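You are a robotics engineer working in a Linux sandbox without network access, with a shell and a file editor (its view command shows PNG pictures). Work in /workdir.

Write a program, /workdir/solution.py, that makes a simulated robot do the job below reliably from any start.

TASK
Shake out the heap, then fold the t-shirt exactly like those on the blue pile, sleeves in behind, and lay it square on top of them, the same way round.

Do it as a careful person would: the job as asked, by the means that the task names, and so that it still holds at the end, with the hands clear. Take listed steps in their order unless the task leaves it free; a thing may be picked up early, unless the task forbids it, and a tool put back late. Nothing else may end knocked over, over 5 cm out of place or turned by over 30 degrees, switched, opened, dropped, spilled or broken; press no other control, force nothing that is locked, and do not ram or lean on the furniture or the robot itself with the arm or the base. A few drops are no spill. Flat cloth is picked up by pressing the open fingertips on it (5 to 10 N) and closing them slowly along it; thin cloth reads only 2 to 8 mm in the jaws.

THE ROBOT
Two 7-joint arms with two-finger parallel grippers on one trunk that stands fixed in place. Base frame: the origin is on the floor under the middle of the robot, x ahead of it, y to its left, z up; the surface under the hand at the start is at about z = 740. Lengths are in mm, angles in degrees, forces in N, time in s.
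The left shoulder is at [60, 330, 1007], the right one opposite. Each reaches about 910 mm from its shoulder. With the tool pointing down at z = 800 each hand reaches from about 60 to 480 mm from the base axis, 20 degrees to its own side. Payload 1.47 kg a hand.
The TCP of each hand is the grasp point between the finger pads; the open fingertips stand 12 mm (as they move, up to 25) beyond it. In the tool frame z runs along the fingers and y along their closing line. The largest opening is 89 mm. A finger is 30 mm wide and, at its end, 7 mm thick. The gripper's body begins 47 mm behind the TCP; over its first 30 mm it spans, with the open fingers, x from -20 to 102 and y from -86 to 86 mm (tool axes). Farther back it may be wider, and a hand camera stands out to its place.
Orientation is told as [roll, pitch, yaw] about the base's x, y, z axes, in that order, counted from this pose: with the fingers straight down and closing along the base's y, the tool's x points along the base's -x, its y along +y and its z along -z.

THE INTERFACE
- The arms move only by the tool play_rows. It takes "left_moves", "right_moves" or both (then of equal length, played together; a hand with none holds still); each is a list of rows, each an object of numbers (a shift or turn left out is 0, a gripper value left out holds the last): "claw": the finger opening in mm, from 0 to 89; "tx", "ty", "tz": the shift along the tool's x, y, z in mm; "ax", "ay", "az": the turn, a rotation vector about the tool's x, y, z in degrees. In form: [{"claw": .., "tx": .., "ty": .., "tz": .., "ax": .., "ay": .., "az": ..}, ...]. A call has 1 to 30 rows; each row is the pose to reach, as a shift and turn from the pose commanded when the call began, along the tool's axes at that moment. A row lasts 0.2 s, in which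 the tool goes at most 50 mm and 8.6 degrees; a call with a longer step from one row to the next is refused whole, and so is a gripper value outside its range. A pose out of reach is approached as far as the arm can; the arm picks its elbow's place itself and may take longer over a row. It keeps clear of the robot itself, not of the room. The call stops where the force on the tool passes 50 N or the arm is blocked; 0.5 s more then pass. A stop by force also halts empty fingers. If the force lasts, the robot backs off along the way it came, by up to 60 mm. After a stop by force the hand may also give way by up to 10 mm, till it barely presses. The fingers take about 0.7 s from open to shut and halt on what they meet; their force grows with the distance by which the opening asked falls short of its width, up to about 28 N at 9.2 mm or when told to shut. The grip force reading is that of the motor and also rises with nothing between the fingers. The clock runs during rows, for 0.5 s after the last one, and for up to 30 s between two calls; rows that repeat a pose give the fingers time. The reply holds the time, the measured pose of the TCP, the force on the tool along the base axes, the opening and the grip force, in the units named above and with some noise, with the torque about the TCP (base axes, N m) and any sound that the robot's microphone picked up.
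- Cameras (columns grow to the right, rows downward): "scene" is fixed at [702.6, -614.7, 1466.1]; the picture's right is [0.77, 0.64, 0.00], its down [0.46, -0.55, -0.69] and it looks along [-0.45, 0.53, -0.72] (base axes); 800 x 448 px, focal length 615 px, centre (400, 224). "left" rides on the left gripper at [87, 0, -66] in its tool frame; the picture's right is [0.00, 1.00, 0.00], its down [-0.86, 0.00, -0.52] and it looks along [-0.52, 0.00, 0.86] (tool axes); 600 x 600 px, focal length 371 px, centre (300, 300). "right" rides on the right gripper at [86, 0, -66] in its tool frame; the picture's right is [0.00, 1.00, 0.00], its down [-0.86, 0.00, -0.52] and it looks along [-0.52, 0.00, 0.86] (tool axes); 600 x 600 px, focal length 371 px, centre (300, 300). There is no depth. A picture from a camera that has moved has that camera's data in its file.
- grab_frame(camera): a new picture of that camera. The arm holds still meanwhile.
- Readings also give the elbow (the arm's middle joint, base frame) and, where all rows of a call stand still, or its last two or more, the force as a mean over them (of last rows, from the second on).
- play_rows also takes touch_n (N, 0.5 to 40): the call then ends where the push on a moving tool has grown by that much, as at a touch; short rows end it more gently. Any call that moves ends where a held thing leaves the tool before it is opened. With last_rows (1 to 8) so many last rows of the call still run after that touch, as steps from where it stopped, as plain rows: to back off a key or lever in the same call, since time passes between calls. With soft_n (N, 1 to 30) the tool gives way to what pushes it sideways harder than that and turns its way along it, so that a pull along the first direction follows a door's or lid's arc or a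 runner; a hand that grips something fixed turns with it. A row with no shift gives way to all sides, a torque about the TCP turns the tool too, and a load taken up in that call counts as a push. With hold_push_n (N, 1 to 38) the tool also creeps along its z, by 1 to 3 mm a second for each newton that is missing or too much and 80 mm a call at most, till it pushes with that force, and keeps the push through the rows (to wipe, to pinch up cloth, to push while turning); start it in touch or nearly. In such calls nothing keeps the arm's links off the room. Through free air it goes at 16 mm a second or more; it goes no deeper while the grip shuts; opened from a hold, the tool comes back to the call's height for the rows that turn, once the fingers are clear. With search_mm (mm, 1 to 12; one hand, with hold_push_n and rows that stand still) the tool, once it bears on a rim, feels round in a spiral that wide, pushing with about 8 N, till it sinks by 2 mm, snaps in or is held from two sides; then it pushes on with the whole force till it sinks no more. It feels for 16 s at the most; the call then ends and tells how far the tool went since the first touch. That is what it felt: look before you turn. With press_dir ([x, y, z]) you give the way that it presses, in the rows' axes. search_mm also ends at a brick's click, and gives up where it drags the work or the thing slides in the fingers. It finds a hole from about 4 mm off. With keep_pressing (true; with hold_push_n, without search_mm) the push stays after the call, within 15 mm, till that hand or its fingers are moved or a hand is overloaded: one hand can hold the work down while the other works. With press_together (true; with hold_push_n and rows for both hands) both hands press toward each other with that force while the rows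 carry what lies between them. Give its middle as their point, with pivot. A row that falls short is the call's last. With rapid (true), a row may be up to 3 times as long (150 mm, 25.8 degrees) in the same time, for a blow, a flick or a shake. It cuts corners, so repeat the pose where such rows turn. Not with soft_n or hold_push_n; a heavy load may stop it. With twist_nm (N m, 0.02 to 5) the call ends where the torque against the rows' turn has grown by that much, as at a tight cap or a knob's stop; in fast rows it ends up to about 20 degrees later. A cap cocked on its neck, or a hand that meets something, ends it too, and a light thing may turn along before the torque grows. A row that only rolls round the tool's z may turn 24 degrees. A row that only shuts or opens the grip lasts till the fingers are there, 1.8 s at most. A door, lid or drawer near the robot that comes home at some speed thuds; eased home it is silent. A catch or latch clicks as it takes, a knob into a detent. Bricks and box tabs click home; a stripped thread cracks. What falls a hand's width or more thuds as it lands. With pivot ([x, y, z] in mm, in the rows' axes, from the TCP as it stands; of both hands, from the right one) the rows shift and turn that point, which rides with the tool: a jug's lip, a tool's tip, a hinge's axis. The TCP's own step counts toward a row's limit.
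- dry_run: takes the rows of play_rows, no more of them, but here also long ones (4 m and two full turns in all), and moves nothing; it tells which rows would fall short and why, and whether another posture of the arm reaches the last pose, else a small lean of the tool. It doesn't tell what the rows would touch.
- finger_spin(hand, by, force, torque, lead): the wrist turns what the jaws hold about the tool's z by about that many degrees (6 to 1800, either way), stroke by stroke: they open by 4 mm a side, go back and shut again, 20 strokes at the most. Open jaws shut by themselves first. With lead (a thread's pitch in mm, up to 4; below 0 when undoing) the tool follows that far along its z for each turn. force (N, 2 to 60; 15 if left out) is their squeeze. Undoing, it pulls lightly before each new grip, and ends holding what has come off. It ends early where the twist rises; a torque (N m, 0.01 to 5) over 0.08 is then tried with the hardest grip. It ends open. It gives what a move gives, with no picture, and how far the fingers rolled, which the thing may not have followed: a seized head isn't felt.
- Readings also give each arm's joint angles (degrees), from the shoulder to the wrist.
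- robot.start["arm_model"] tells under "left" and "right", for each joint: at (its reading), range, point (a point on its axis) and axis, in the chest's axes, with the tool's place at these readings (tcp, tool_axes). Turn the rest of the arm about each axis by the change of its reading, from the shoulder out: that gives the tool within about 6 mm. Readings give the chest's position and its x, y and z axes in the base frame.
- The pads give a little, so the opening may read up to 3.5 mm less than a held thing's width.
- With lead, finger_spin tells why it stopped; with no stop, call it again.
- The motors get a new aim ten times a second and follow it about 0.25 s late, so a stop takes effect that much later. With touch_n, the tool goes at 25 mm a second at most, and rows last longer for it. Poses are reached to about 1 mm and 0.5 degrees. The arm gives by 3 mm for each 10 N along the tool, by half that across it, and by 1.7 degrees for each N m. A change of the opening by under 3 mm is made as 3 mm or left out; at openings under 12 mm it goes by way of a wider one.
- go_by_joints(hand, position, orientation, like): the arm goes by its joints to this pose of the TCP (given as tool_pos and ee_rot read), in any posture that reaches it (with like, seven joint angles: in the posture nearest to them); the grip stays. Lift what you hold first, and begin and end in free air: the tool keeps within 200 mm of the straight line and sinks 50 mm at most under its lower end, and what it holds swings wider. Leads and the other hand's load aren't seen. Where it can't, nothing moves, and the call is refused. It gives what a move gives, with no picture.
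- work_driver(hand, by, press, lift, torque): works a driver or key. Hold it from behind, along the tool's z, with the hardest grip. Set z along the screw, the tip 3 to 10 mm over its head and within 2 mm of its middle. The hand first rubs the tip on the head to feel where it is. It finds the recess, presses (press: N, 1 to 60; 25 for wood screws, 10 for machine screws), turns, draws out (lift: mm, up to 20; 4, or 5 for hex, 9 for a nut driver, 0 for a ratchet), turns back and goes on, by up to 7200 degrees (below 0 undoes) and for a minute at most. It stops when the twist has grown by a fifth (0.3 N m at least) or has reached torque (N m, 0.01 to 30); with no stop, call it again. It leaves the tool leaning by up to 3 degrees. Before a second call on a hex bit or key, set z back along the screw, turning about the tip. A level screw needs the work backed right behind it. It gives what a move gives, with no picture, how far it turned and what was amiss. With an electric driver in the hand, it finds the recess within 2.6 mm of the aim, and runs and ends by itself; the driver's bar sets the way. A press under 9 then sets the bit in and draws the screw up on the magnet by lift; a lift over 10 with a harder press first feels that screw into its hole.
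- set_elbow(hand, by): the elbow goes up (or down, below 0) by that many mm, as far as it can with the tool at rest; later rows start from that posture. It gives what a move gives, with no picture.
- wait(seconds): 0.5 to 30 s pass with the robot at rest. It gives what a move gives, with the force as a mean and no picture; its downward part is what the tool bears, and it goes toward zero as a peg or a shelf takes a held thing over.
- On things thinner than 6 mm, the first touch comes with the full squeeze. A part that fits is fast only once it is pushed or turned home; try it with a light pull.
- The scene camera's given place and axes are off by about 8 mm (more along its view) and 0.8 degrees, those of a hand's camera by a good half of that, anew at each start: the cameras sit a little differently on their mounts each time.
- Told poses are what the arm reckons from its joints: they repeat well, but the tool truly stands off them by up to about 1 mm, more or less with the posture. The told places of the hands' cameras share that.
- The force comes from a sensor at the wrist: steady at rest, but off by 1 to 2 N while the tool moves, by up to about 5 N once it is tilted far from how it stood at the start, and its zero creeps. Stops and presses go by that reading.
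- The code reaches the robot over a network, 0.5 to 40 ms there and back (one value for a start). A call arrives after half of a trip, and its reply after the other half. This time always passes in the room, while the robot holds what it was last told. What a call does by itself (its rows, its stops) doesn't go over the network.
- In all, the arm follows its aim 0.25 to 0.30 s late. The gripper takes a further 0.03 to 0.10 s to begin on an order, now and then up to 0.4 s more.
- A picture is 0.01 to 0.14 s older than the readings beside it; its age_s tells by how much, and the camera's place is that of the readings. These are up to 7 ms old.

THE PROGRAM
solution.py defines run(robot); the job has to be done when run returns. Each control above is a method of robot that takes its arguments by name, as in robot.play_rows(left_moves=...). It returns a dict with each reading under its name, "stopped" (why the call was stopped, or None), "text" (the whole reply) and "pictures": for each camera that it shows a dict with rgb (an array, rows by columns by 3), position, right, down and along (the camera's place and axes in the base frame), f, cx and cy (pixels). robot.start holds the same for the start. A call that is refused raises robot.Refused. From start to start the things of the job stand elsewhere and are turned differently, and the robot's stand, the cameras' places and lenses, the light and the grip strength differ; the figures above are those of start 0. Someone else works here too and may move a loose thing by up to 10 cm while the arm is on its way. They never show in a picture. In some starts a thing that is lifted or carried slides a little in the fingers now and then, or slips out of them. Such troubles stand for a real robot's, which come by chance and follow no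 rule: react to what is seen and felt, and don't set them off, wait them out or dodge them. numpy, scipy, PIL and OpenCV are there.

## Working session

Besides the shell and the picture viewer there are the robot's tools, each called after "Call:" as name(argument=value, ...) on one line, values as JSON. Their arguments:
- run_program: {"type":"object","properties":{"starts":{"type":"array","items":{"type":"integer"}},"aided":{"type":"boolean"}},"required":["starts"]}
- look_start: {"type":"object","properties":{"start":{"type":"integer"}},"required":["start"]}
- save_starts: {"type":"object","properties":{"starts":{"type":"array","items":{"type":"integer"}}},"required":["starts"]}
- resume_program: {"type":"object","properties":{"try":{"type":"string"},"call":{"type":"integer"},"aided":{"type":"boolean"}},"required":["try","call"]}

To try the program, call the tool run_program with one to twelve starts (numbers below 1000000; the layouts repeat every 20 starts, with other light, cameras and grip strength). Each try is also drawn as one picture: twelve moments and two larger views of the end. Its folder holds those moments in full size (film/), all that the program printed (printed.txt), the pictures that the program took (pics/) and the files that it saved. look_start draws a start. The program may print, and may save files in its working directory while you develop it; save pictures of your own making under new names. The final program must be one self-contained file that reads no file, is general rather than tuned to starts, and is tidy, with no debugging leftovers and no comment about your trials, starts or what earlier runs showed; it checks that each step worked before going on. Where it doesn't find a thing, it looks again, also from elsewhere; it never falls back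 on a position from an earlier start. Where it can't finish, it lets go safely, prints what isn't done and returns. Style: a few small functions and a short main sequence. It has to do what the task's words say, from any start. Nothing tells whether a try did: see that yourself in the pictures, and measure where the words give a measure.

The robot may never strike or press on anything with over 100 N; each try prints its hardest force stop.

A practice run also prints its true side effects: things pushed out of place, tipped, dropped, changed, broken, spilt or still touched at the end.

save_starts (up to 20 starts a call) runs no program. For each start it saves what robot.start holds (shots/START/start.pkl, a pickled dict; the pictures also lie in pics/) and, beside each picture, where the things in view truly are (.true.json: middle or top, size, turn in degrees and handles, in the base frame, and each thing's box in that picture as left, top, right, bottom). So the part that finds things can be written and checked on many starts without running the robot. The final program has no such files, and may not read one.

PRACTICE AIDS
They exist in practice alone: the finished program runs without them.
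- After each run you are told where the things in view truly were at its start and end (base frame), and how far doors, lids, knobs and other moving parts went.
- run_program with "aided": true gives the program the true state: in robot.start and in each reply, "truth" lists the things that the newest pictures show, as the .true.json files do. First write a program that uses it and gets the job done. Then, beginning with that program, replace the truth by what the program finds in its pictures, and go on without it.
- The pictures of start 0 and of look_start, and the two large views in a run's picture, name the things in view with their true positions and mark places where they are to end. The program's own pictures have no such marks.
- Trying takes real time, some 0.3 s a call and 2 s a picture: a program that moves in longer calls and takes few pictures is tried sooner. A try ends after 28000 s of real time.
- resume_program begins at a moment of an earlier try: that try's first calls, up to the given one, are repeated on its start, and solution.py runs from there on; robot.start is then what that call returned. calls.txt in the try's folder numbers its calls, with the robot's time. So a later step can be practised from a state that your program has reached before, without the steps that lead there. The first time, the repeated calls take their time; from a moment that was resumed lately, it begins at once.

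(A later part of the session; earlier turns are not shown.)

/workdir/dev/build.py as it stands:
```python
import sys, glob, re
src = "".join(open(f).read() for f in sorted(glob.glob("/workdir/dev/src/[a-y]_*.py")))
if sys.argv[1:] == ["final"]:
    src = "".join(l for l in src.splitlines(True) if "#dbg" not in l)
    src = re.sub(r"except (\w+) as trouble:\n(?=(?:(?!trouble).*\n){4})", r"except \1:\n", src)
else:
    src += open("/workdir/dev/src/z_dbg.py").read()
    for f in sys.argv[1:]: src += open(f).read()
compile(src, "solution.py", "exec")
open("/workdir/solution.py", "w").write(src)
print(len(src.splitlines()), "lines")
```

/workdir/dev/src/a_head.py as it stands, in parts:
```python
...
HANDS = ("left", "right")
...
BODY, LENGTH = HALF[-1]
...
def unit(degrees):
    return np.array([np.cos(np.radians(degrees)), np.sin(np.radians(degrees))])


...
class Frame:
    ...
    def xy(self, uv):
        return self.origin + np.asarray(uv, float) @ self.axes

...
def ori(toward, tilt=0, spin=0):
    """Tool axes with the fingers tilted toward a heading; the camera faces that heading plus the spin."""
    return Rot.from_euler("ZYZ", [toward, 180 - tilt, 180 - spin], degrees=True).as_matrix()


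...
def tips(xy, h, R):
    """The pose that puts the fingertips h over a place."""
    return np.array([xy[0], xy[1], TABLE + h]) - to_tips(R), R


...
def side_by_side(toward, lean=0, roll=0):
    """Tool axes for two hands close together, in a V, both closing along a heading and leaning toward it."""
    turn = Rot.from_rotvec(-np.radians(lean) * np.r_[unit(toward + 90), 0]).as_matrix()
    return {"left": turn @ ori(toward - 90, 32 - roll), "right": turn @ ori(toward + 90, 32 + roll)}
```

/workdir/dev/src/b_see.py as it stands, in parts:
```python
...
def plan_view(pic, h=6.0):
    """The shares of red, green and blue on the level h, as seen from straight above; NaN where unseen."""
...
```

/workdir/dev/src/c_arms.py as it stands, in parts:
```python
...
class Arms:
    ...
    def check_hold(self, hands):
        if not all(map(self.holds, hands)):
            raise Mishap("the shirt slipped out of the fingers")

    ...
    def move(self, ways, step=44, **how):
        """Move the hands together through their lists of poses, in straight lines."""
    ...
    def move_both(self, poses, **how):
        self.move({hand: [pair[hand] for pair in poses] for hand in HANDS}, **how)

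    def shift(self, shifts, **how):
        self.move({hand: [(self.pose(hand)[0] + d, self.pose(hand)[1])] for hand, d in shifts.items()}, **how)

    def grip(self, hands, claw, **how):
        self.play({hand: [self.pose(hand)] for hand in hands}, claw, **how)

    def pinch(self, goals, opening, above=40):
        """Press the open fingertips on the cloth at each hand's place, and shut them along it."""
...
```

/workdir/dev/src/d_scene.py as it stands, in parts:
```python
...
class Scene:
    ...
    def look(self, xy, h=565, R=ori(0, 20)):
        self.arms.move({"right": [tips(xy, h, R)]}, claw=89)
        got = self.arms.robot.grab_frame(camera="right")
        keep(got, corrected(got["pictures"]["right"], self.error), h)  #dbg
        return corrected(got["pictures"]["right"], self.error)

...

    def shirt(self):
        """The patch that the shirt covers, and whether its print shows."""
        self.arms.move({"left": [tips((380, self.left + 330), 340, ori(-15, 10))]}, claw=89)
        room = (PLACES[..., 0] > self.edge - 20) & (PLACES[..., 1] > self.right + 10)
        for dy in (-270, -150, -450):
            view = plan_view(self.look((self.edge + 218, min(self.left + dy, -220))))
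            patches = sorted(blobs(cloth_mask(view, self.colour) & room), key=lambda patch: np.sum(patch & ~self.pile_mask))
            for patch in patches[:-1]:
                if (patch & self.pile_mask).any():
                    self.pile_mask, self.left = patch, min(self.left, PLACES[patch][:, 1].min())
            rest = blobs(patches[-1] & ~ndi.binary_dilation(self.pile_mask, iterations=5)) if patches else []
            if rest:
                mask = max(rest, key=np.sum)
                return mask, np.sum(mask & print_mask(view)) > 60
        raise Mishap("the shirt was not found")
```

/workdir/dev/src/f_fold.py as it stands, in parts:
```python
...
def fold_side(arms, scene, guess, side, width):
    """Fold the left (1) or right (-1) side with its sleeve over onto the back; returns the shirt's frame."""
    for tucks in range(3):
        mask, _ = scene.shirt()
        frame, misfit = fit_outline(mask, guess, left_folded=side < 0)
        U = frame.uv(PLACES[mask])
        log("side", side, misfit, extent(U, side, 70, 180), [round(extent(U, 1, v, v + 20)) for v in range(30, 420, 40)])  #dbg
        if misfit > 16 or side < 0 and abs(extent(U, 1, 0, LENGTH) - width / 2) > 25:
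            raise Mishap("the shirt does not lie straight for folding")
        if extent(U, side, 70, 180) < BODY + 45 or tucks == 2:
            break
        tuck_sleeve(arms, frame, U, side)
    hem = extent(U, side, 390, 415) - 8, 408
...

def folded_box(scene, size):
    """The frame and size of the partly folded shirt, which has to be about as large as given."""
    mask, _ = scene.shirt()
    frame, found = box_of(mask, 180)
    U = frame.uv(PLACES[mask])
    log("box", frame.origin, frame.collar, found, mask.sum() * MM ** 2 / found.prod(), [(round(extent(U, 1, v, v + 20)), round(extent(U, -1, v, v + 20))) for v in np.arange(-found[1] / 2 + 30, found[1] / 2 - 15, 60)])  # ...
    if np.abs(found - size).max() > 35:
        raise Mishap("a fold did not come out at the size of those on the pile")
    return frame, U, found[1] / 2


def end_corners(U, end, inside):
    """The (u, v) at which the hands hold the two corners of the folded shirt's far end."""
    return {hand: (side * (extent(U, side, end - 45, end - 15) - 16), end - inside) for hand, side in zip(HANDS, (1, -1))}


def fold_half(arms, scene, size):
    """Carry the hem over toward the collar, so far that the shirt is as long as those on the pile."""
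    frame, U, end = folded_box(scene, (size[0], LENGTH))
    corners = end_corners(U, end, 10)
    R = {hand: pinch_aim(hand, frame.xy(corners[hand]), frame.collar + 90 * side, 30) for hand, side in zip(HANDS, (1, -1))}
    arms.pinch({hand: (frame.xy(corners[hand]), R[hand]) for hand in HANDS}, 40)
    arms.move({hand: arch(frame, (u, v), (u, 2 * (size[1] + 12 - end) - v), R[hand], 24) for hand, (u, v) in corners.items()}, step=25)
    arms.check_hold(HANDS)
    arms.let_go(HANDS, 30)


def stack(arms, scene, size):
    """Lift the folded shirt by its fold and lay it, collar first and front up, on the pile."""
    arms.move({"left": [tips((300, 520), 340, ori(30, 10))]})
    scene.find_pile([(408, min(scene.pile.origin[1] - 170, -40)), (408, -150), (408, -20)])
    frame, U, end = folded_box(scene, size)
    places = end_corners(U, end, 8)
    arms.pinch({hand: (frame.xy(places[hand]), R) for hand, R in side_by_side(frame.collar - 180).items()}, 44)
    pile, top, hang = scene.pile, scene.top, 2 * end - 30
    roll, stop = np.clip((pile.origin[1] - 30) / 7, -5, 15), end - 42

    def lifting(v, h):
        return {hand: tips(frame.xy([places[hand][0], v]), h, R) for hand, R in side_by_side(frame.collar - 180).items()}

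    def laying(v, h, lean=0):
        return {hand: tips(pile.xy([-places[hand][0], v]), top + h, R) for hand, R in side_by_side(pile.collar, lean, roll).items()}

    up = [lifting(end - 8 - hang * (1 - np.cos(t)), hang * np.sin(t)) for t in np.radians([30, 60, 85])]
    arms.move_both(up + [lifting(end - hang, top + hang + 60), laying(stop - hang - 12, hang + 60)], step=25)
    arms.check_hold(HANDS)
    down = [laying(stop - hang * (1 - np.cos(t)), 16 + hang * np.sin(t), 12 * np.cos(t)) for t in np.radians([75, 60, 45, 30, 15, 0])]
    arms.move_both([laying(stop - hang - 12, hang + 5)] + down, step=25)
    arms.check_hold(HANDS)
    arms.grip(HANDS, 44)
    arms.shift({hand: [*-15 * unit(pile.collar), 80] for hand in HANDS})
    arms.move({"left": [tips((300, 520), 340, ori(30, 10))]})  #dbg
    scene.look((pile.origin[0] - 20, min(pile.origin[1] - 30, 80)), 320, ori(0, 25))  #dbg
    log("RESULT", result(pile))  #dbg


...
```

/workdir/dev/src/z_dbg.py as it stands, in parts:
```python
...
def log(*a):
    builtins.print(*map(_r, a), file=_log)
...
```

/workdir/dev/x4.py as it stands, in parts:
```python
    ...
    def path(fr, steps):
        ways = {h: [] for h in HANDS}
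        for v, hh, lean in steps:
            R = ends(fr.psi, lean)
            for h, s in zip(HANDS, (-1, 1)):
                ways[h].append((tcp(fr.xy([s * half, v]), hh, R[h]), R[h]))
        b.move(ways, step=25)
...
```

```bash
cd /workdir; ls runs | tail -12; ls runs/026_start3; cat runs/026_start3/log.txt | cut -c1-220; cat dev/crop.py dev/plans.py dev/mont.py dev/off.py; nproc
```

```text
017_start7
018_start1
018_start4
019_start13
019_start3
020_start3
021_start0
022_start3
023_start3
024_start3
025_start3
026_start3
calls.txt
film
film.png
log.txt
pics
plan_002.png
plan_005.png
plan_008.png
plan_017.png
plan_026.png
plan_037.png
plan_051.png
plan_062.png
plan_076.png
plan_089.png
plan_092.png
plan_107.png
printed.txt
raw_002.png
raw_005.png
raw_008.png
raw_017.png
raw_026.png
raw_037.png
raw_051.png
raw_062.png
raw_076.png
raw_089.png
raw_092.png
raw_107.png
solution.py
#1 [110s 186]  claw89  | r [397, -412, 566] F[0.5, 0.4, 0.1] w88.4 g0 j-6
#2 look [[[637.0, -226.0, 742.0], [640.0, -519.0, 752.0], [352.0, -520.0, 741.0], [330.0, -149.0, 746.0]], [227.0, -371.0, 742.0], 0.92, 771.0]
#3 [112s 187]  claw89  | l [381, 188, 340] F[0.1, 0.1, 0.2] w88.8 g0 j7
#4 [112s 187]  claw89  | r [398, -412, 565] F[0.6, 0.2, 0.2] w88.4 g0 j-6
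#5 look [[[637.0, -226.0, 742.0], [640.0, -519.0, 752.0], [352.0, -520.0, 741.0], [330.0, -149.0, 746.0]], [227.0, -371.0, 742.0], 0.92, 771.0]
#6 [114s 188]  claw89  | l [380, 188, 340] F[0.2, -0.4, 0.0] w88.8 g0 j6
#7 [115s 189]  claw89  | r [398, -412, 564] F[0.3, 0.3, 0.5] w88.4 g0 j-6
#8 look [[[637.0, -226.0, 742.0], [640.0, -519.0, 752.0], [352.0, -520.0, 741.0], [330.0, -149.0, 746.0]], [227.0, -371.0, 742.0], 0.92, 771.0]
fit [213.39, -363.07] 179.24 [3.13, 4.68, 5.93, 6.62, 11.31]
side 1 5.93 234.56 [154, 212, 235, 213, 160, 158, 157, 155, 156, 158]
#9 [118s 193]  claw32  | r [334, -151, 81] F[0.5, 0.2, 0.3] w32.4 g0 j31
#10 [118s 194]   | r [334, -150, 40] F[0.5, -0.2, 0.9] w32.4 g0 j32
#11 [120s 195] touch_n stopped in row 1 (right hand): touch; the commanded pose now l | r [334, -149, 39] F[0.7, 0.3, 0.5] w32.4 g0 j32
#12 [121s 196] hold_push_n press_dir claw0  | r [334, -149, 37] F[0.5, 0.2, 0.3] w0.0 g21 j32
#13 [122s 197]  claw36  | r [334, -150, 37] F[0.4, 0.1, 0.5] w36.0 g0 j32
#14 [124s 199]   | r [334, -149, 126] F[0.3, 0.4, 0.4] w36.0 g0 j30
MISSED the fingers did not get hold of the shirt
#15 [124s 200]  claw89  | l [380, 188, 340] F[0.2, 0.0, 0.0] w88.8 g0 j6
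#16 [126s 203]  claw89  | r [399, -412, 565] F[0.4, 0.1, 0.4] w88.4 g0 j-6
#17 look [[[637.0, -226.0, 742.0], [640.0, -519.0, 752.0], [352.0, -520.0, 741.0], [330.0, -149.0, 746.0]], [227.0, -371.0, 742.0], 0.92, 771.0]
fit [213.4, -363.17] 179.23 [3.12, 4.7, 5.95, 6.58, 11.45]
side 1 5.95 234.64 [154, 210, 233, 213, 160, 159, 157, 156, 156, 159]
#18 [130s 206]  claw32  | r [335, -151, 79] F[0.3, 0.3, 0.7] w32.4 g0 j30
#19 [132s 207]   | r [335, -149, 40] F[0.2, 0.3, 0.0] w32.4 g0 j32
#20 [133s 208] touch_n stopped in row 1 (right hand): touch; the commanded pose now l | r [335, -149, 33] F[0.3, 0.1, 0.2] w32.4 g0 j32
#21 [135s 210] hold_push_n press_dir claw0  | r [335, -149, 31] F[0.4, 0.0, 0.5] w0.0 g21 j32
#22 [136s 211]  claw36  | r [335, -149, 31] F[0.2, -0.4, 0.6] w36.0 g0 j32
#23 [137s 212]   | r [335, -150, 121] F[0.5, 0.2, 0.2] w36.0 g0 j30
MISSED the fingers did not get hold of the shirt
#24 [138s 212]  claw89  | l [380, 188, 340] F[0.4, -0.3, 0.5] w88.8 g0 j6
#25 [141s 215]  claw89  | r [398, -412, 566] F[0.5, 0.5, 0.2] w88.8 g0 j-6
#26 look [[[637.0, -226.0, 742.0], [640.0, -519.0, 752.0], [352.0, -520.0, 741.0], [330.0, -149.0, 746.0]], [227.0, -371.0, 742.0], 0.92, 771.0]
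fit [213.4, -362.96] 179.12 [3.02, 4.53, 6.02, 6.7, 11.64]
side 1 6.02 232.75 [154, 210, 233, 213, 160, 159, 157, 156, 157, 159]
#27 [145s 219]  claw32  | r [337, -152, 79] F[0.4, 0.5, 0.1] w32.4 g0 j31
#28 [145s 220]   | r [336, -152, 40] F[0.2, 0.5, 0.6] w32.4 g0 j31
#29 [151s 222] touch_n stopped in row 2 (right hand): touch; the commanded pose now l | r [336, -151, 3] F[0.2, 0.1, 3.1] w32.4 g0 j33
#30 [175s 227] hold_push_n press_dir claw0  | r [337, -152, 3] F[0.1, -0.2, 7.6] w4.4 g6 j33
#31 [178s 228]  claw0  | r [337, -152, 3] F[0.1, -0.3, 7.7] w4.4 g6 j33
#32 [187s 231]   | r [332, -263, 8] F[-0.2, 0.6, 1.7] w4.4 g6 j14
#33 [191s 232]  claw24  | r [332, -263, 8] F[0.4, -0.3, 0.8] w24.4 g0 j14
#34 [194s 233]   | r [332, -263, 98] F[0.2, 0.3, 0.5] w24.4 g0 j14
#35 [195s 234]  claw89  | l [380, 188, 340] F[0.0, -0.1, 0.3] w88.8 g0 j6
#36 [197s 237]  claw89  | r [396, -411, 565] F[0.2, 0.1, 0.2] w88.4 g0 j-8
#37 look [[[637.0, -226.0, 742.0], [639.0, -519.0, 752.0], [352.0, -520.0, 741.0], [318.0, -266.0, 753.0]], [229.0, -368.0, 742.0], 0.88, 770.0]
fit [213.28, -364.68] 179.69 [3.15, 5.25, 5.59, 6.82, 11.01]
side 1 5.59 167.19 [159, 167, 165, 160, 162, 162, 158, 156, 155, 157]
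fold 1 {'left': [148.89, 408], 'right': [152, 115]} [213.81, -264.69]
#38 [199s 240]  claw28  | r [328, -213, 80] F[0.2, 0.2, 0.4] w28.4 g0 j19
#39 [201s 244]  claw28  | l [623, -217, 81] F[0.0, 0.3, 0.7] w28.4 g0 j7
#40 [202s 245]   | l [623, -219, 45] F[0.4, 0.0, 1.9] w28.4 g0 j8 | r [329, -214, 40] F[0.1, 0.2, 0.3] w28.4 g0 j20
#41 [206s 248] touch_n stopped in row 2 (left hand): touch; the commanded pose now li | l [622, -217, 2] F[0.0, 0.2, 1.6] w28.4 g0 j8
#42 [239s 253] hold_push_n press_dir claw0  | l [622, -218, 1] F[-0.8, 0.3, 6.2] w3.2 g13 j8
#43 [253s 255] touch_n stopped in row 2 (right hand): touch; the commanded pose now l | r [330, -213, 5] F[0.0, -0.2, 2.8] w28.4 g0 j22
#44 [259s 257] hold_push_n press_dir claw0  | r [330, -214, 4] F[0.2, -0.3, 6.9] w3.2 g28 j22
#45 [266s 258]  claw0  | l [622, -219, 2] F[0.0, 0.8, 2.0] w3.2 g13 j8 | r [330, -214, 4] F[0.2, -0.1, 7.5] w3.2 g28 j22
#46 [291s 262]   | l [622, -214, 10] F[-0.1, 0.0, 0.9] w2.8 g13 j8 | r [328, -216, 8] F[0.3, 0.7, 2.5] w3.2 g28 j20
#47 [296s 263]  claw24  | l [622, -214, 9] F[0.0, 0.1, 0.8] w24.0 g0 j8 | r [328, -216, 8] F[0.4, -0.4, 1.5] w24.4 g0 j20
#48 [300s 265]   | l [609, -201, 94] F[0.0, 0.5, 0.5] w24.0 g0 j8 | r [329, -217, 98] F[0.3, 0.4, 0.1] w24.4 g0 j18
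#49 [302s 269]  claw89  | l [380, 187, 341] F[0.4, 0.5, 0.2] w88.8 g0 j6
#50 [304s 272]  claw89  | r [397, -411, 565] F[0.8, 0.1, 0.2] w88.8 g0 j-9
#51 look [[[648.0, -221.0, 748.0], [655.0, -419.0, 752.0], [338.0, -503.0, 745.0], [312.0, -178.0, 745.0]], [237.0, -263.0, 742.0], 0.77, 769.0]
fit [225.06, -262.9] 179.89 [2.68, 4.51, 4.93, 5.85, 7.83]
side -1 4.93 240.87 [109, 107, 105, 103, 103, 103, 101, 100, 98, 96]
#52 [306s 275]  claw32  | r [343, -486, 80] F[0.7, 0.3, 0.5] w32.0 g0 j-18
#53 [307s 276]   | r [345, -484, 40] F[0.2, 0.0, 0.6] w31.6 g0 j-20
#54 [312s 278] touch_n stopped in row 2 (right hand): touch; the commanded pose now l | r [346, -484, 3] F[0.4, 0.3, 2.8] w31.6 g0 j-27
#55 [335s 284] hold_push_n press_dir claw0  | r [346, -484, 3] F[-0.7, -1.0, 8.4] w4.8 g5 j-27
#56 [339s 284]  claw0  | r [346, -484, 3] F[-0.7, -0.9, 8.5] w4.8 g5 j-27
#57 [353s 288]   | r [344, -357, 8] F[0.2, 0.5, 2.5] w4.4 g3 j-1
#58 [358s 289]  claw24  | r [343, -357, 8] F[0.1, 0.6, 0.9] w24.4 g0 j-1
#59 [362s 290]   | r [343, -357, 98] F[0.4, 0.2, 0.1] w24.4 g0 j2
#60 [365s 290]  claw89  | l [380, 187, 340] F[0.1, 0.1, 0.3] w88.8 g0 j6
#61 [367s 293]  claw89  | r [398, -413, 565] F[0.0, 0.3, 0.2] w88.8 g0 j-8
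#62 look [[[646.0, -221.0, 749.0], [655.0, -418.0, 752.0], [354.0, -378.0, 773.0], [310.0, -191.0, 745.0]], [237.0, -277.0, 742.0], 0.7, 773.0]
fit [226.27, -243.99] 176.59 [3.09, 6.79, 9.2, 10.17, 12.17]
side -1 9.2 167.9 [79, 79, 82, 86, 89, 93, 95, 98, 98, 98]
fold -1 {'left': [149.9, 112], 'right': [151.01, 408]} [226.27, -243.99]
#63 [371s 297]  claw28  | r [626, -420, 82] F[0.6, 0.1, 1.1] w27.6 g0 j-12
#64 [374s 301]  claw28  | l [328, -400, 81] F[0.4, 0.5, 0.2] w27.6 g0 j18
#65 [375s 302]   | l [329, -401, 42] F[-0.2, 0.4, 0.5] w27.6 g0 j19 | r [625, -419, 42] F[0.3, 0.5, 0.4] w27.6 g0 j-14
#66 [383s 305] touch_n stopped in row 2 (left hand): touch; the commanded pose now li | l [329, -401, 5] F[0.2, 0.1, 1.6] w28.0 g1 j20
#67 [407s 311] hold_push_n press_dir claw0  | l [328, -402, 3] F[-1.0, 2.0, 7.6] w2.8 g11 j21
#68 [418s 313] touch_n stopped in row 2 (right hand): touch; the commanded pose now l | r [625, -418, 3] F[0.3, 0.0, 1.6] w27.6 g0 j-14
#69 [425s 315] hold_push_n press_dir claw0  | r [625, -419, 2] F[-2.1, 0.9, 7.6] w2.4 g28 j-14
#70 [429s 315]  claw0  | l [328, -402, 4] F[0.0, 0.6, 2.4] w2.8 g12 j21 | r [625, -419, 2] F[-2.0, 0.9, 7.7] w2.4 g28 j-14
#71 [445s 319]   | l [333, -330, 8] F[0.3, 0.5, 0.7] w2.8 g11 j24 | r [630, -307, 6] F[-0.4, 0.5, 1.7] w2.4 g28 j-1
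#72 [452s 321]  claw24  | l [333, -330, 8] F[-0.1, 0.6, 0.7] w24.0 g0 j24 | r [630, -306, 6] F[0.2, 0.5, 0.8] w23.6 g0 j-1
#73 [457s 322]   | l [324, -306, 90] F[0.0, 0.4, 0.4] w24.0 g0 j20 | r [631, -305, 96] F[0.2, 0.2, 0.3] w23.6 g0 j1
#74 [459s 325]  claw89  | l [379, 188, 340] F[0.3, -0.1, 0.0] w88.8 g0 j4
#75 [461s 328]  claw89  | r [397, -410, 565] F[0.5, 0.7, 0.0] w88.8 g0 j-5
#76 look [[[649.0, -224.0, 749.0], [654.0, -309.0, 766.0], [367.0, -299.0, 771.0], [311.0, -192.0, 746.0]], [238.0, -278.0, 742.0], 0.58, 771.0]
box [444.0, -272.0] 180.0 [208.0, 440.0] 0.93 [[104, 104], [102, 104], [102, 100], [104, 98], [104, 94], [104, 92], [104, 90]]
#77 [465s 332]  claw40  | r [655, -347, 81] F[-0.1, 0.5, 0.3] w40.0 g0 j-129
#78 [467s 335]  claw40  | l [654, -184, 81] F[0.6, 0.6, 1.4] w39.6 g0 j-49
#79 [468s 337]   | l [654, -184, 40] F[0.1, 0.6, 0.3] w39.6 g0 j-50 | r [654, -347, 40] F[0.0, 0.2, 0.2] w40.0 g0 j-131
#80 [475s 340] touch_n stopped in row 2 (left hand): touch; the commanded pose now li | l [654, -184, 2] F[0.0, 0.9, 1.9] w39.6 g0 j-52
#81 [484s 341] hold_push_n press_dir claw0  | l [654, -185, 2] F[-1.4, 1.5, 6.1] w2.0 g28 j-52
#82 [497s 344] touch_n stopped in row 2 (right hand): touch; the commanded pose now l | r [654, -346, 4] F[0.3, 0.1, 2.3] w40.0 g0 j-133
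#83 [506s 345] hold_push_n press_dir claw0  | r [655, -346, 4] F[-1.0, 0.1, 7.2] w2.8 g28 j-133
#84 [535s 351]   | l [276, -184, 22] F[0.1, 0.4, 0.7] w2.0 g28 j-23 | r [275, -345, 19] F[0.0, 0.4, 0.5] w2.8 g28 j-127
#85 [540s 352]  claw30  | l [276, -184, 22] F[0.0, 0.4, 0.6] w30.0 g0 j-23 | r [275, -345, 19] F[-0.1, 0.3, 0.5] w30.0 g0 j-127
#86 [545s 354]   | l [271, -159, 106] F[-0.1, 0.3, 0.1] w30.0 g0 j-28 | r [275, -371, 103] F[0.0, 0.0, -0.1] w30.0 g0 j-117
#87 [549s 357]   | l [301, 520, 342] F[-0.3, 0.5, 0.3] w30.0 g0 j-5
#88 [551s 361]  claw89  | r [409, -186, 565] F[0.3, 0.4, 0.1] w88.8 g0 j14
#89 look [[[260.0, -205.0, 747.0], [247.0, -314.0, 745.0], [375.0, -299.0, 760.0], [325.0, -193.0, 745.0]], [252.0, -279.0, 742.0], 0.3, 782.0]
pile? [369.15, -14.75] 13.17 [179.66, 217.86] 0.82
#90 [554s 364]  claw89  | l [380, 189, 341] F[-0.1, 0.3, -0.3] w88.4 g0 j-4
#91 [554s 366]  claw89  | r [397, -412, 565] F[0.2, 0.6, 0.1] w88.8 g0 j-18
#92 look [[[260.0, -205.0, 747.0], [247.0, -314.0, 745.0], [375.0, -299.0, 760.0], [325.0, -193.0, 745.0]], [252.0, -279.0, 742.0], 0.3, 782.0]
box [349.19, -269.08] 176.19 [223.37, 224.44] 0.88 [[110, 112], [107, 112], [107, 107]]
#93 [557s 369]  claw44  | r [447, -362, 79] F[0.3, 0.1, 0.4] w43.6 g0 j-133
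#94 [559s 372]  claw44  | l [461, -184, 81] F[0.5, 0.8, 0.4] w44.0 g0 j-59
#95 [562s 373]   | l [459, -183, 40] F[-0.4, 0.9, 0.4] w44.0 g0 j-60 | r [448, -363, 40] F[0.0, 0.2, 0.3] w43.6 g0 j-139
#96 [572s 376] touch_n stopped in row 2 (left hand): touch; the commanded pose now li | l [460, -184, 4] F[-0.2, 0.7, 2.1] w44.0 g0 j-61
#97 [583s 378] hold_push_n press_dir claw0  | l [460, -184, 3] F[-0.9, 1.9, 6.1] w2.8 g28 j-61
#98 [596s 380] touch_n stopped in row 2 (right hand): touch; the commanded pose now l | r [448, -363, 6] F[-0.2, -0.1, 2.2] w43.6 g0 j-144
#99 [605s 381] hold_push_n press_dir claw0  | r [447, -363, 6] F[-1.8, 0.6, 7.3] w5.6 g28 j-144
#100 [645s 389]   | l [442, 55, 291] F[0.1, 0.5, 0.0] w2.4 g28 j-82 | r [473, -122, 290] F[0.0, 0.5, -0.2] w5.6 g28 j-95
#101 [650s 390]   | l [481, 108, 292] F[0.3, 0.9, 0.4] w2.4 g28 j-85 | r [521, -67, 293] F[-0.1, 0.4, -0.4] w5.6 g28 j-91
#102 [689s 395]   | l [279, 59, 55] F[0.0, 0.8, 1.0] w2.4 g28 j-138 | r [320, -117, 56] F[0.1, 0.9, 2.4] w5.6 g28 j-133
#103 [700s 397]  claw44  | l [279, 60, 54] F[-0.1, 0.4, 0.5] w44.0 g0 j-139 | r [319, -116, 55] F[0.0, -0.2, 0.4] w43.6 g0 j-133
#104 [709s 398]   | l [265, 57, 134] F[0.2, 0.1, 0.3] w44.4 g0 j-137 | r [305, -119, 135] F[0.4, 0.8, 0.4] w43.6 g0 j-111
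#105 [713s 402]   | l [300, 521, 338] F[0.1, 0.1, 0.1] w44.4 g0 j-140
#106 [715s 406]  claw89  | r [349, -44, 320] F[-0.2, 0.2, 0.1] w88.8 g0 j15
#107 look [[[397.0, 70.0, 785.0], [407.0, -76.0, 789.0], [350.0, -30.0, 799.0], [426.0, 24.0, 803.0]], [481.0, -27.0, 783.0], 0.31, 833.0]
RESULT {'corners': [[-97.0, 109.0], [70.0, 115.0], [88.0, -107.0], [-73.0, -102.0]], 'neck': [33.0, -103.0], 'own': [[-80.0, -43.0], [64.0, -20.0], [7.0, 25.0], [-29.0, -61.0]], 'top': 833.0, 'est': [[-4.0, 3.0], 0]}
import sys
from PIL import Image, ImageDraw
n=int(sys.argv[1]); sc=float(sys.argv[2]); x0,x1,y0,y1=map(float,sys.argv[3].split(',')); fs=sys.argv[4:]
box=tuple(int(v) for v in ((y0+950)/2,(x0-150)/2,(y1+950)/2,(x1-150)/2))
w,h=int((box[2]-box[0])*sc),int((box[3]-box[1])*sc)
M=Image.new('RGB',(w*n,h*((len(fs)+n-1)//n)))
for k,f in enumerate(fs):
    i=Image.open(f).convert('RGB').crop(box).resize((w,h),Image.LANCZOS)
    ImageDraw.Draw(i).text((3,h-12),f.replace('runs/','').replace('.png','').replace('start','s').replace('plan_',''),fill=(255,255,0))
    M.paste(i,((k%n)*w,(k//n)*h))
M.save('/tmp/m.png')
import sys
from PIL import Image, ImageDraw
n=int(sys.argv[1]); sc=float(sys.argv[2]); fs=sys.argv[3:]
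box=(90,0,560,350)
w,h=int((box[2]-box[0])*sc),int((box[3]-box[1])*sc)
M=Image.new('RGB',(w*n,h*((len(fs)+n-1)//n)))
for k,f in enumerate(fs):
    i=Image.open(f).convert('RGB').crop(box).resize((w,h),Image.LANCZOS)
    ImageDraw.Draw(i).text((3,h-12),f.replace('runs/','').replace('.png','').replace('start','s').replace('plan_',''),fill=(255,255,0))
    M.paste(i,((k%n)*w,(k//n)*h))
M.save('/tmp/m.png')
import sys, glob
from PIL import Image, ImageDraw
def mont(files, out, n=3, w=500):
    ims=[Image.open(f).convert('RGB') for f in files]
    h=max(int(i.height*w/i.width) for i in ims)
    M=Image.new('RGB',(w*n,h*((len(ims)+n-1)//n)))
    for k,(i,f) in enumerate(zip(ims,files)):
        i=i.resize((w,int(i.height*w/i.width)),Image.LANCZOS)
        ImageDraw.Draw(i).text((3,3),'/'.join(f.split('/')[-3:]).replace('/pics','').replace('.png',''),fill=(255,255,0))
        M.paste(i,((k%n)*w,(k//n)*h))
    M.save(out)
if __name__=='__main__':
    mont(sys.argv[3:],'/tmp/m.png',int(sys.argv[1]),int(sys.argv[2]))
import json, glob, os, sys, numpy as np
from PIL import Image
def load(f):
    j=json.load(open(f[:-4]+'.json')); p={k:(np.array(v,float) if isinstance(v,list) else v) for k,v in j.items()}
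    p['rgb']=np.array(Image.open(f).convert('RGB')); return p
def module(*files):
    src=''.join(open(f).read() for f in files).replace('open("log.txt", "w", buffering=1)','__import__("sys").stdout')
    g={}; exec(src,g); return g
2
```

View /workdir/start0/pics/000_scene.png

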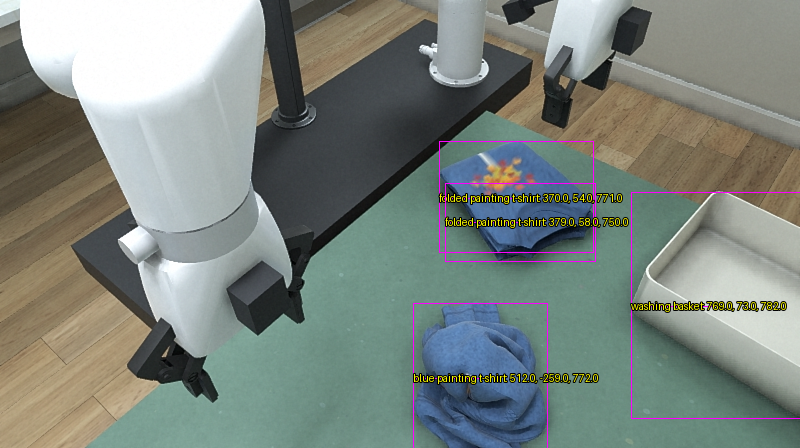

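```bash
cd /workdir; python3 dev/crop.py 3 1.6 180,700,-520,150 runs/026_start3/raw_051.png runs/026_start3/raw_076.png runs/026_start3/raw_089.png runs/026_start3/raw_092.png runs/026_start3/raw_107.png runs/026_start3/plan_107.png; ls runs/026_start3/film runs/026_start3/pics; cat runs/026_start3/printed.txt | tail -20
```

```text
runs/026_start3/film:
00_135s.png
01_152s.png
02_174s.png
03_184s.png
04_206s.png
05_231s.png
06_258s.png
07_290s.png
08_322s.png
09_339s.png
10_378s.png
11_406s.png

runs/026_start3/pics:
118_right.json
118_right.png
121_right.json
121_right.png
124_right.json
124_right.png
134_right.json
134_right.png
144_right.json
144_right.png
157_right.json
157_right.png
173_right.json
173_right.png
186_right.json
186_right.png
202_right.json
202_right.png
217_right.json
217_right.png
220_right.json
220_right.png
237_right.json
237_right.png
```

View /tmp/m.png

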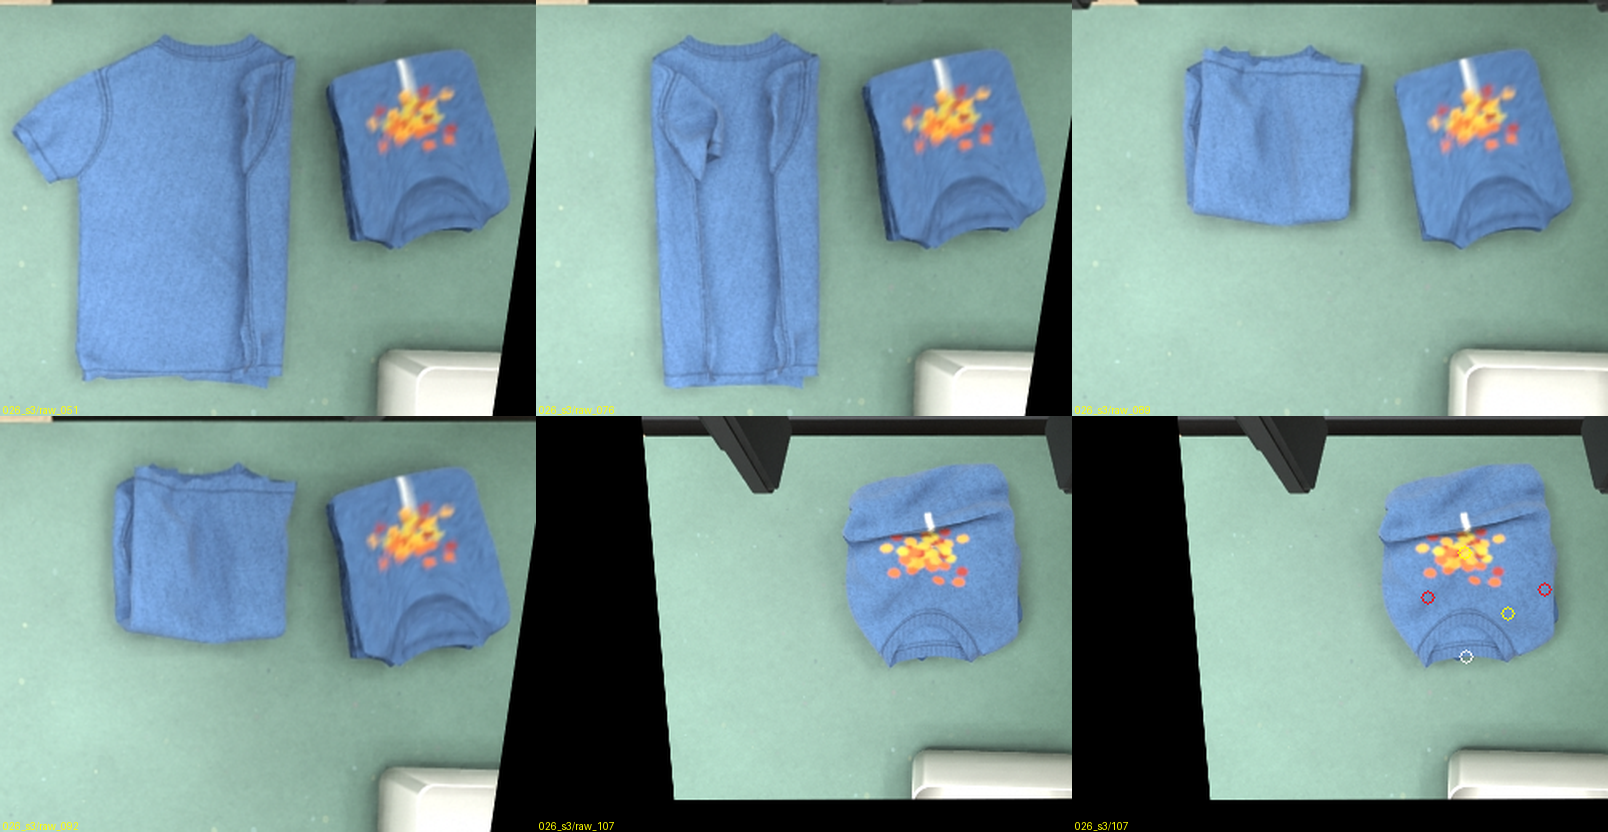

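View /workdir/runs/026_start3/film.png

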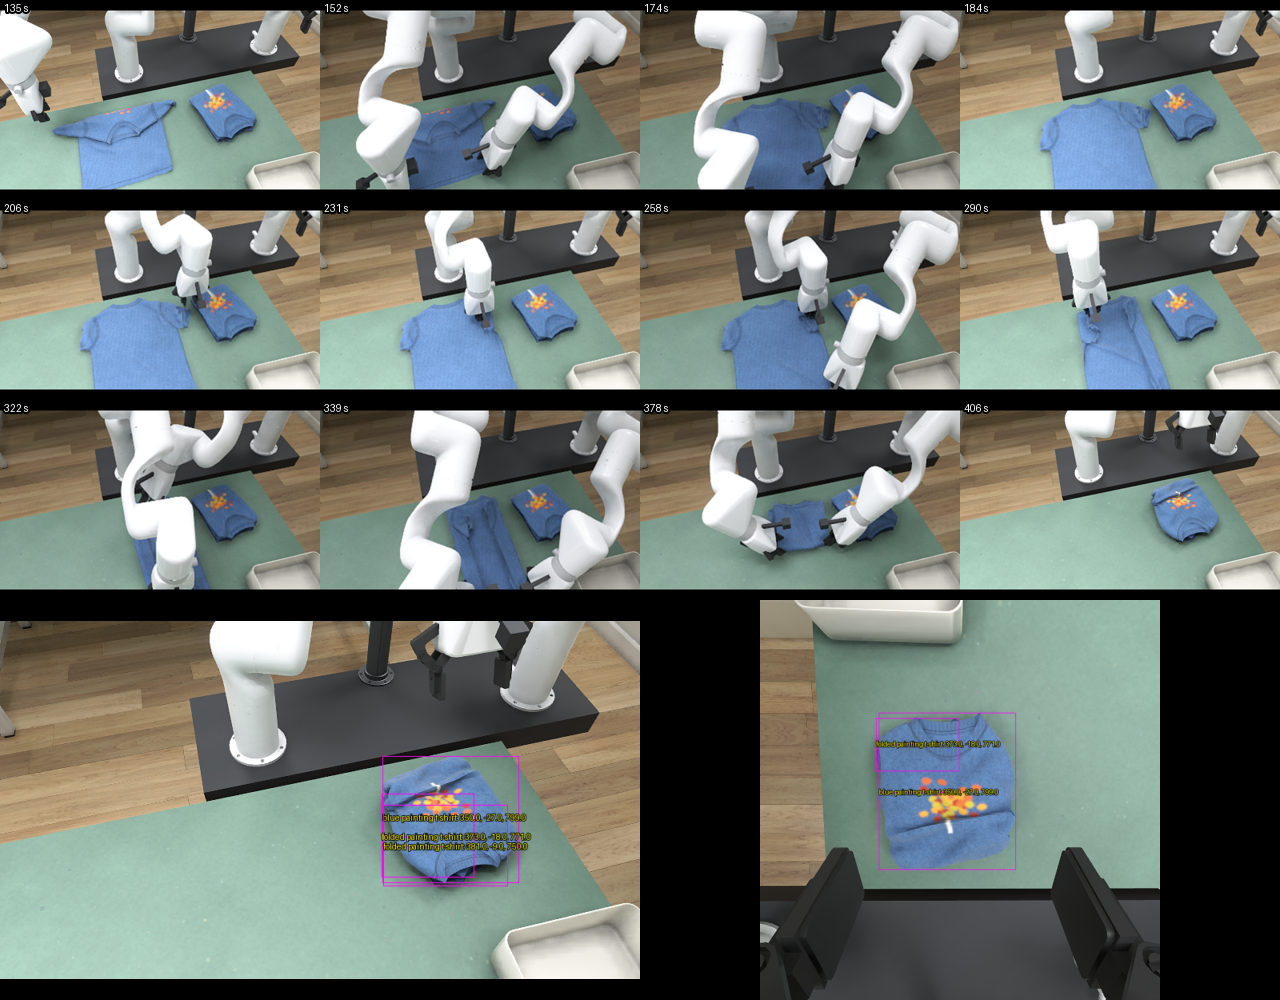

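```bash
cd /workdir; grep -n "grab_frame" runs/026_start3/calls.txt | tail -12; sed -n 172,184p runs/026_start3/calls.txt | cut -c1-150; cat dev/layouts.py; python3 dev/layouts.py 2>/dev/null | head -40; cat /tmp/h.py
```

```text
91:91 185.8 s grab_frame
94:94 187.4 s grab_frame
97:97 189.0 s grab_frame
106:106 202.9 s grab_frame
115:115 215.4 s grab_frame
126:126 236.8 s grab_frame
140:140 271.6 s grab_frame
151:151 293.2 s grab_frame
165:165 328.5 s grab_frame
178:178 360.7 s grab_frame
181:181 365.6 s grab_frame
196:196 405.9 s grab_frame
172 345.2 s play_rows
173 351.3 s play_rows
174 352.4 s play_rows
175 353.5 s play_rows
176 357.4 s play_rows
177 360.7 s play_rows
178 360.7 s grab_frame
179 363.9 s play_rows
180 365.6 s play_rows
181 365.6 s grab_frame
182 368.7 s play_rows
183 371.7 s play_rows
184 373.2 s play_rows
import json,glob,numpy as np
for s in range(20):
    T={}
    for f in glob.glob(f'shots/{s}/pics/*.true.json'):
        for t in json.load(open(f))['things']:
            T[(t['name'],round(t['centre'][2]/10) if 'centre' in t else 0)]=t
    out=[];P=[]
    for (n,z),t in T.items():
        if n.startswith('folded'):
            a=np.radians(t['yaw']); c=np.array(t['centre'][:2])
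            for i in(-1,1):
                for j in(-1,1): P.append(c+i*94.5*np.array([np.cos(a),np.sin(a)])+j*114.5*np.array([-np.sin(a),np.cos(a)]))
            if z>=77: out.append(f"pile {c} {t['yaw']+90:.0f}")
        elif n.startswith('blue painting'): out.append(f"heap {t['centre'][:2]}")
        else: out.append(f"{n[:10]} {t['centre'][:2]}")
    P=np.array(P)
    print(s,'rightmost',P[P[:,1].argmin()].round() if len(P) else None,*sorted(out))
0 rightmost [438. -78.] heap [512.0, -259.0] pile [370.  54.] -23 washing ba [769.0, 73.0]
1 rightmost [503. -77.] heap [512.0, -209.0] pile [422.  51.] -19 washing ba [785.0, 124.0]
2 rightmost [300. -37.] heap [515.0, -263.0] pile [400.  73.] 8
3 rightmost [ 285. -144.] heap [518.0, -291.0] pile [371. -23.] 15
4 rightmost [523.  40.] heap [515.0, -137.0] pile [431. 165.] -14
5 rightmost [349.   2.] heap [515.0, -187.0] pile [437. 121.] 14
6 rightmost [249. -32.] heap [515.0, -263.0] pile [351.  76.] 7
7 rightmost [ 325. -102.] heap [518.0, -241.0] pile [379.  36.] 29
8 rightmost [234.   2.] heap [512.0, -259.0] pile [347.  98.] 1
9 rightmost [333. -74.] heap [518.0, -241.0] pile [392.  62.] 27 washing ba [773.0, 106.0]
10 rightmost [331. -87.] heap [512.0, -259.0] pile [406.  41.] 20
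11 rightmost [391. -56.] heap [512.0, -209.0] pile [481.  62.] 13 washing ba [798.0, 136.0]
12 rightmost [232. -48.] heap [515.0, -263.0] pile [345.  48.] 1 washing ba [783.0, 64.0]
13 rightmost [364.  40.] heap [615.0, -213.0] pile [468. 146.] 6
14 rightmost [472. -15.] heap [515.0, -213.0] pile [397. 115.] -21
15 rightmost [296. -59.] heap [515.0, -237.0] pile [398.  49.] 7 washing ba [764.0, 77.0]
16 rightmost [ 484. -118.] heap [515.0, -237.0] pile [392.   6.] -14
17 rightmost [ 480. -102.] heap [518.0, -241.0] pile [372.  12.] -7 washing ba [796.0, 51.0]
18 rightmost [338.  -6.] blue ringe [620.0, -762.0] heap [565.0, -163.0] pile [430. 110.] 12
19 rightmost [528. -66.] heap [518.0, -241.0] pile [436.  58.] -15 washing ba [808.0, 91.0]

def _init(self, arms):
    self.arms, self.error, self.top = arms, np.array([-0.14, 0.02, -0.03, 3.25, 2.5, -2.56]), 778.02 - TABLE
    self.pile, self.size = Frame([367.6, -16.97], 13.45), np.array([177.6, 219.59])
    self.pile_mask = (abs(self.pile.uv(PLACES)) < self.size / 2 + 5).all(2)
    self.edge, self.left, self.right = [180.0, -142.0, -876.0]
    self.colour = np.nanmedian(plan_view(self.look((self.edge + 218, min(self.left - 270, -220))))[60:280], axis=(0, 1))
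Scene.__init__ = _init
_stage = 1
if _stage >= 1: shake_out = lambda arms, scene: Frame(PLACES[scene.shirt()[0]].mean(0) - [LENGTH / 2, 0 if _stage < 2 else -30], 180)
_fs = fold_side
if _stage >= 2: fold_side = lambda arms, scene, f, side, w: f if side > 0 or _stage >= 3 else _fs(arms, scene, f, side, w)
if _stage >= 4: fold_half = lambda *a: None
```

```bash
cd /workdir; cp -r dev/src dev/src_026
python3 - <<'E'
import re
p='/workdir/dev/src/d_scene.py'; s=open(p).read()
s=s.replace('''    def shirt(self):
        """The patch that the shirt covers, and whether its print shows."""''','''    def shirt(self, aside=270, h=6):
        """The patch that the shirt covers on the level h, and whether its print shows."""''')
s=s.replace('''        for dy in (-270, -150, -450):
            view = plan_view(self.look((self.edge + 218, min(self.left + dy, -220))))''','''        for dy in (aside, 150, 450):
            view = plan_view(self.look((self.edge + 218, min(self.left - dy, -140))), h)''')
open(p,'w').write(s)
p='/workdir/dev/src/f_fold.py'; s=open(p).read()
s=s.replace('''def folded_box(scene, size):''','''def folded_box(scene, size, h):''').replace('''    mask, _ = scene.shirt()
    frame, found = box_of''','''    mask, _ = scene.shirt(130, h)
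    frame, found = box_of''')
s=s.replace("folded_box(scene, (size[0], LENGTH))","folded_box(scene, (size[0], LENGTH), 8)").replace("folded_box(scene, size)\n","folded_box(scene, size, 14)\n")
a=s.index("    places = end_corners(U, end, 8)"); b=s.index('    arms.move({"left": [tips((300, 520), 340, ori(30, 10))]})  #dbg')
s=s[:a]+'''    places = end_corners(U, end, V["inside"])
    arms.pinch({hand: (frame.xy(places[hand]), R) for hand, R in side_by_side(frame.collar - 180).items()}, V["open"])
    pile, top, hang = scene.pile, scene.top, 2 * end - 12
    roll, stop = np.clip((pile.origin[1] - 30) / 7, -5, 15), end - V["short"]

    def lifting(v, h):
        return {hand: tips(frame.xy([places[hand][0], v]), h, R) for hand, R in side_by_side(frame.collar - 180).items()}

    def laying(v, h, lean=0):
        return {hand: tips(pile.xy([-places[hand][0], v]), top + h, R) for hand, R in side_by_side(pile.collar, lean, roll).items()}

    first = stop - V["drag"] - hang + V["h"]
    up = [lifting(end - 8 - hang * (1 - np.cos(t)), hang * np.sin(t)) for t in np.radians([30, 60, 85])]
    arms.move_both(up + [lifting(end - hang, top + hang + 40), laying(first, hang + 40)], step=25)
    arms.check_hold(HANDS)
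    arms.move_both([laying(first, hang + 5), laying(stop - V["drag"], V["h"] + 5, V["lean"]), laying(stop, V["h"], V["lean"])], step=20)
    arms.check_hold(HANDS)
    arms.grip(HANDS, V["rel"])
    arms.shift({hand: [*-V["back"] * unit(pile.collar), 80] for hand in HANDS})
'''+s[b:]
open(p,'w').write(s)
E
python3 dev/res.py 019_start3 4; sed -i 's/180.0, -124.0/180.0, -142.0/' /tmp/h.py
cat >> /tmp/h.py <<'E'
import os
_k = int(os.path.basename(os.getcwd())[:3]) if os.path.basename(os.getcwd())[:3].isdigit() else 27
V = [dict(inside=8, open=44, short=25, drag=30, h=16, lean=12, rel=44, back=15),
     dict(inside=5, open=30, short=18, drag=30, h=16, lean=12, rel=30, back=15),
     dict(inside=5, open=30, short=18, drag=30, h=24, lean=0, rel=44, back=15)][(_k - 27) % 3]
log("VAR", os.getcwd(), V)
E
python3 dev/build.py /tmp/h.py
```

```text
727 lines
```

Call:
resume_program(try="026_start3", call=177, aided=true)

```text
start 3: the program ran to its end; ended at 408 s after 26 calls; force stops 0; side effects: none; picture: runs/027_start3/film.png
truly, at the start (base frame, mm): blue painting t-shirt middle [518.0, -291.0, 772.0], its own corners (two of the hem, then the upper outer ends) [[439.0, -295.0, 741.0], [511.0, -286.0, 741.0], [568.0, -389.0, 741.0], [463.0, -214.0, 741.0]], the middle of its top edge [602.0, -313.0, 745.0], 20% lying open; folded painting t-shirt middle [371.0, -23.0, 771.0], turned -75.0 degrees; folded painting t-shirt middle [381.0, -10.0, 750.0], turned -78.0 degrees
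truly, at the end (base frame, mm): blue painting t-shirt middle [363.0, -28.0, 797.0], its own corners (two of the hem, then the upper outer ends) [[407.0, 51.0, 788.0], [445.0, -73.0, 794.0], [387.0, -33.0, 809.0], [410.0, 43.0, 811.0]], the middle of its top edge [482.0, -14.0, 783.0], 30% lying open; folded painting t-shirt middle [372.0, -18.0, 771.0], turned -77.0 degrees; folded painting t-shirt middle [381.0, -9.0, 750.0], turned -78.0 degrees
```

```bash
cd /workdir; grep -v '^#' runs/027_start3/log.txt | cut -c1-300
```

```text
VAR /workdir/runs/027_start3 {'inside': 8, 'open': 44, 'short': 25, 'drag': 30, 'h': 16, 'lean': 12, 'rel': 44, 'back': 15}
pile? [368.93, -14.8] 13.17 [179.66, 218.31] 0.85
box [350.0, -268.0] 180.0 [220.0, 220.0] 0.88 [[110, 110], [100, 110], [96, 108]]
; short by 29.0 mm and 6.0 degrees)
right_tool_pos: [286.2, -128.3, 902.6]
right_ee_rot: [13.3, 26.4, -70.8]
right_wrist_force: [-0.1, 0.3, 0.2]
right_wrist_torque: [-0.07, -0.02, -0.03]
right_gripper_width: 44.0
right_grasp_force: 0.1
right_joint angles: [16.9, -44.6, 14.3, 169.8, 49.1, 45.8, -110.3]
right_elbow: [-106.0, -367.1, 1251.1]
left joints allow a turn about the tool's z of: [40.0, 0.0]
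chest position: [-0.0, 0.1, 1006.9]
chest axes: [[1.0, 0.0, 0.0], [0.0, 1.0, 0.0], [0.0, 0.0, 1.0]]
RESTART a hand fell short of its aim
```

```bash
cd /workdir; grep '^#' runs/027_start3/log.txt | tail -12 | cut -c1-250; ls runs/027_start3/film; python3 - <<'E'
from PIL import Image
i=Image.open('/workdir/runs/027_start3/film.png'); print(i.size); i.crop((0,600,1280,1000)).save('/tmp/m.png')
E
```

```text
#15 [470s 384] touch_n stopped in row 2 (left hand): touch; the commanded pose now li | l [452, -188, 6] F[0.2, 0.5, 2.4] w44.0 g0 j-54
#16 [478s 386] hold_push_n press_dir claw0  | l [452, -189, 6] F[-1.0, 0.9, 6.4] w6.0 g28 j-54
#17 [489s 388] touch_n stopped in row 2 (right hand): touch; the commanded pose now l | r [452, -360, 4] F[-0.3, 0.2, 2.3] w43.6 g0 j-146
#18 [495s 389] hold_push_n press_dir claw0  | r [452, -360, 5] F[-0.4, 0.6, 5.4] w5.2 g28 j-146
#19 [523s 396]   | l [426, 23, 286] F[0.0, 0.6, 0.1] w5.6 g28 j-76 | r [456, -144, 283] F[0.2, -0.1, -0.2] w4.8 g28 j-98
#20 [534s 398]   | l [483, 93, 285] F[0.1, 0.8, 0.1] w5.6 g27 j-83 | r [523, -74, 285] F[0.1, 0.2, -0.1] w4.8 g28 j-92
#21 [562s 403]   | l [268, 44, 55] F[0.7, 0.6, 0.6] w5.6 g28 j-149 | r [307, -123, 54] F[0.3, 0.0, 0.7] w4.8 g28 j-133
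#22 [567s 404]  claw44  | l [268, 44, 54] F[0.2, 0.7, 0.3] w43.6 g0 j-149 | r [307, -123, 54] F[-0.1, 0.1, 0.2] w44.0 g0 j-133
#23 [571s 405]   | l [253, 41, 133] F[0.0, 0.7, 0.2] w43.6 g0 j-75 | r [292, -127, 135] F[0.1, 0.3, 0.1] w44.0 g0 j-110
#24 [572s 406]   | l [253, 44, 136] F[0.1, 0.5, 0.4] w43.6 g0 j-73
#25 [572s 407]  claw36  | l [253, 44, 136] F[0.0, 0.5, 0.4] w35.6 g0 j-73 | r [292, -127, 135] F[-0.1, 0.3, 0.1] w36.0 g0 j-110
#26 [573s 408]   | l [239, 72, 214] F[0.4, 0.8, 0.5] w35.6 g0 j-56 | r [289, -151, 217] F[0.4, 0.2, -0.2] w36.0 g0 j-103
00_180s.png
01_193s.png
02_219s.png
03_231s.png
04_244s.png
05_275s.png
06_290s.png
07_322s.png
08_339s.png
09_357s.png
10_398s.png
11_408s.png
(1280, 1000)
```

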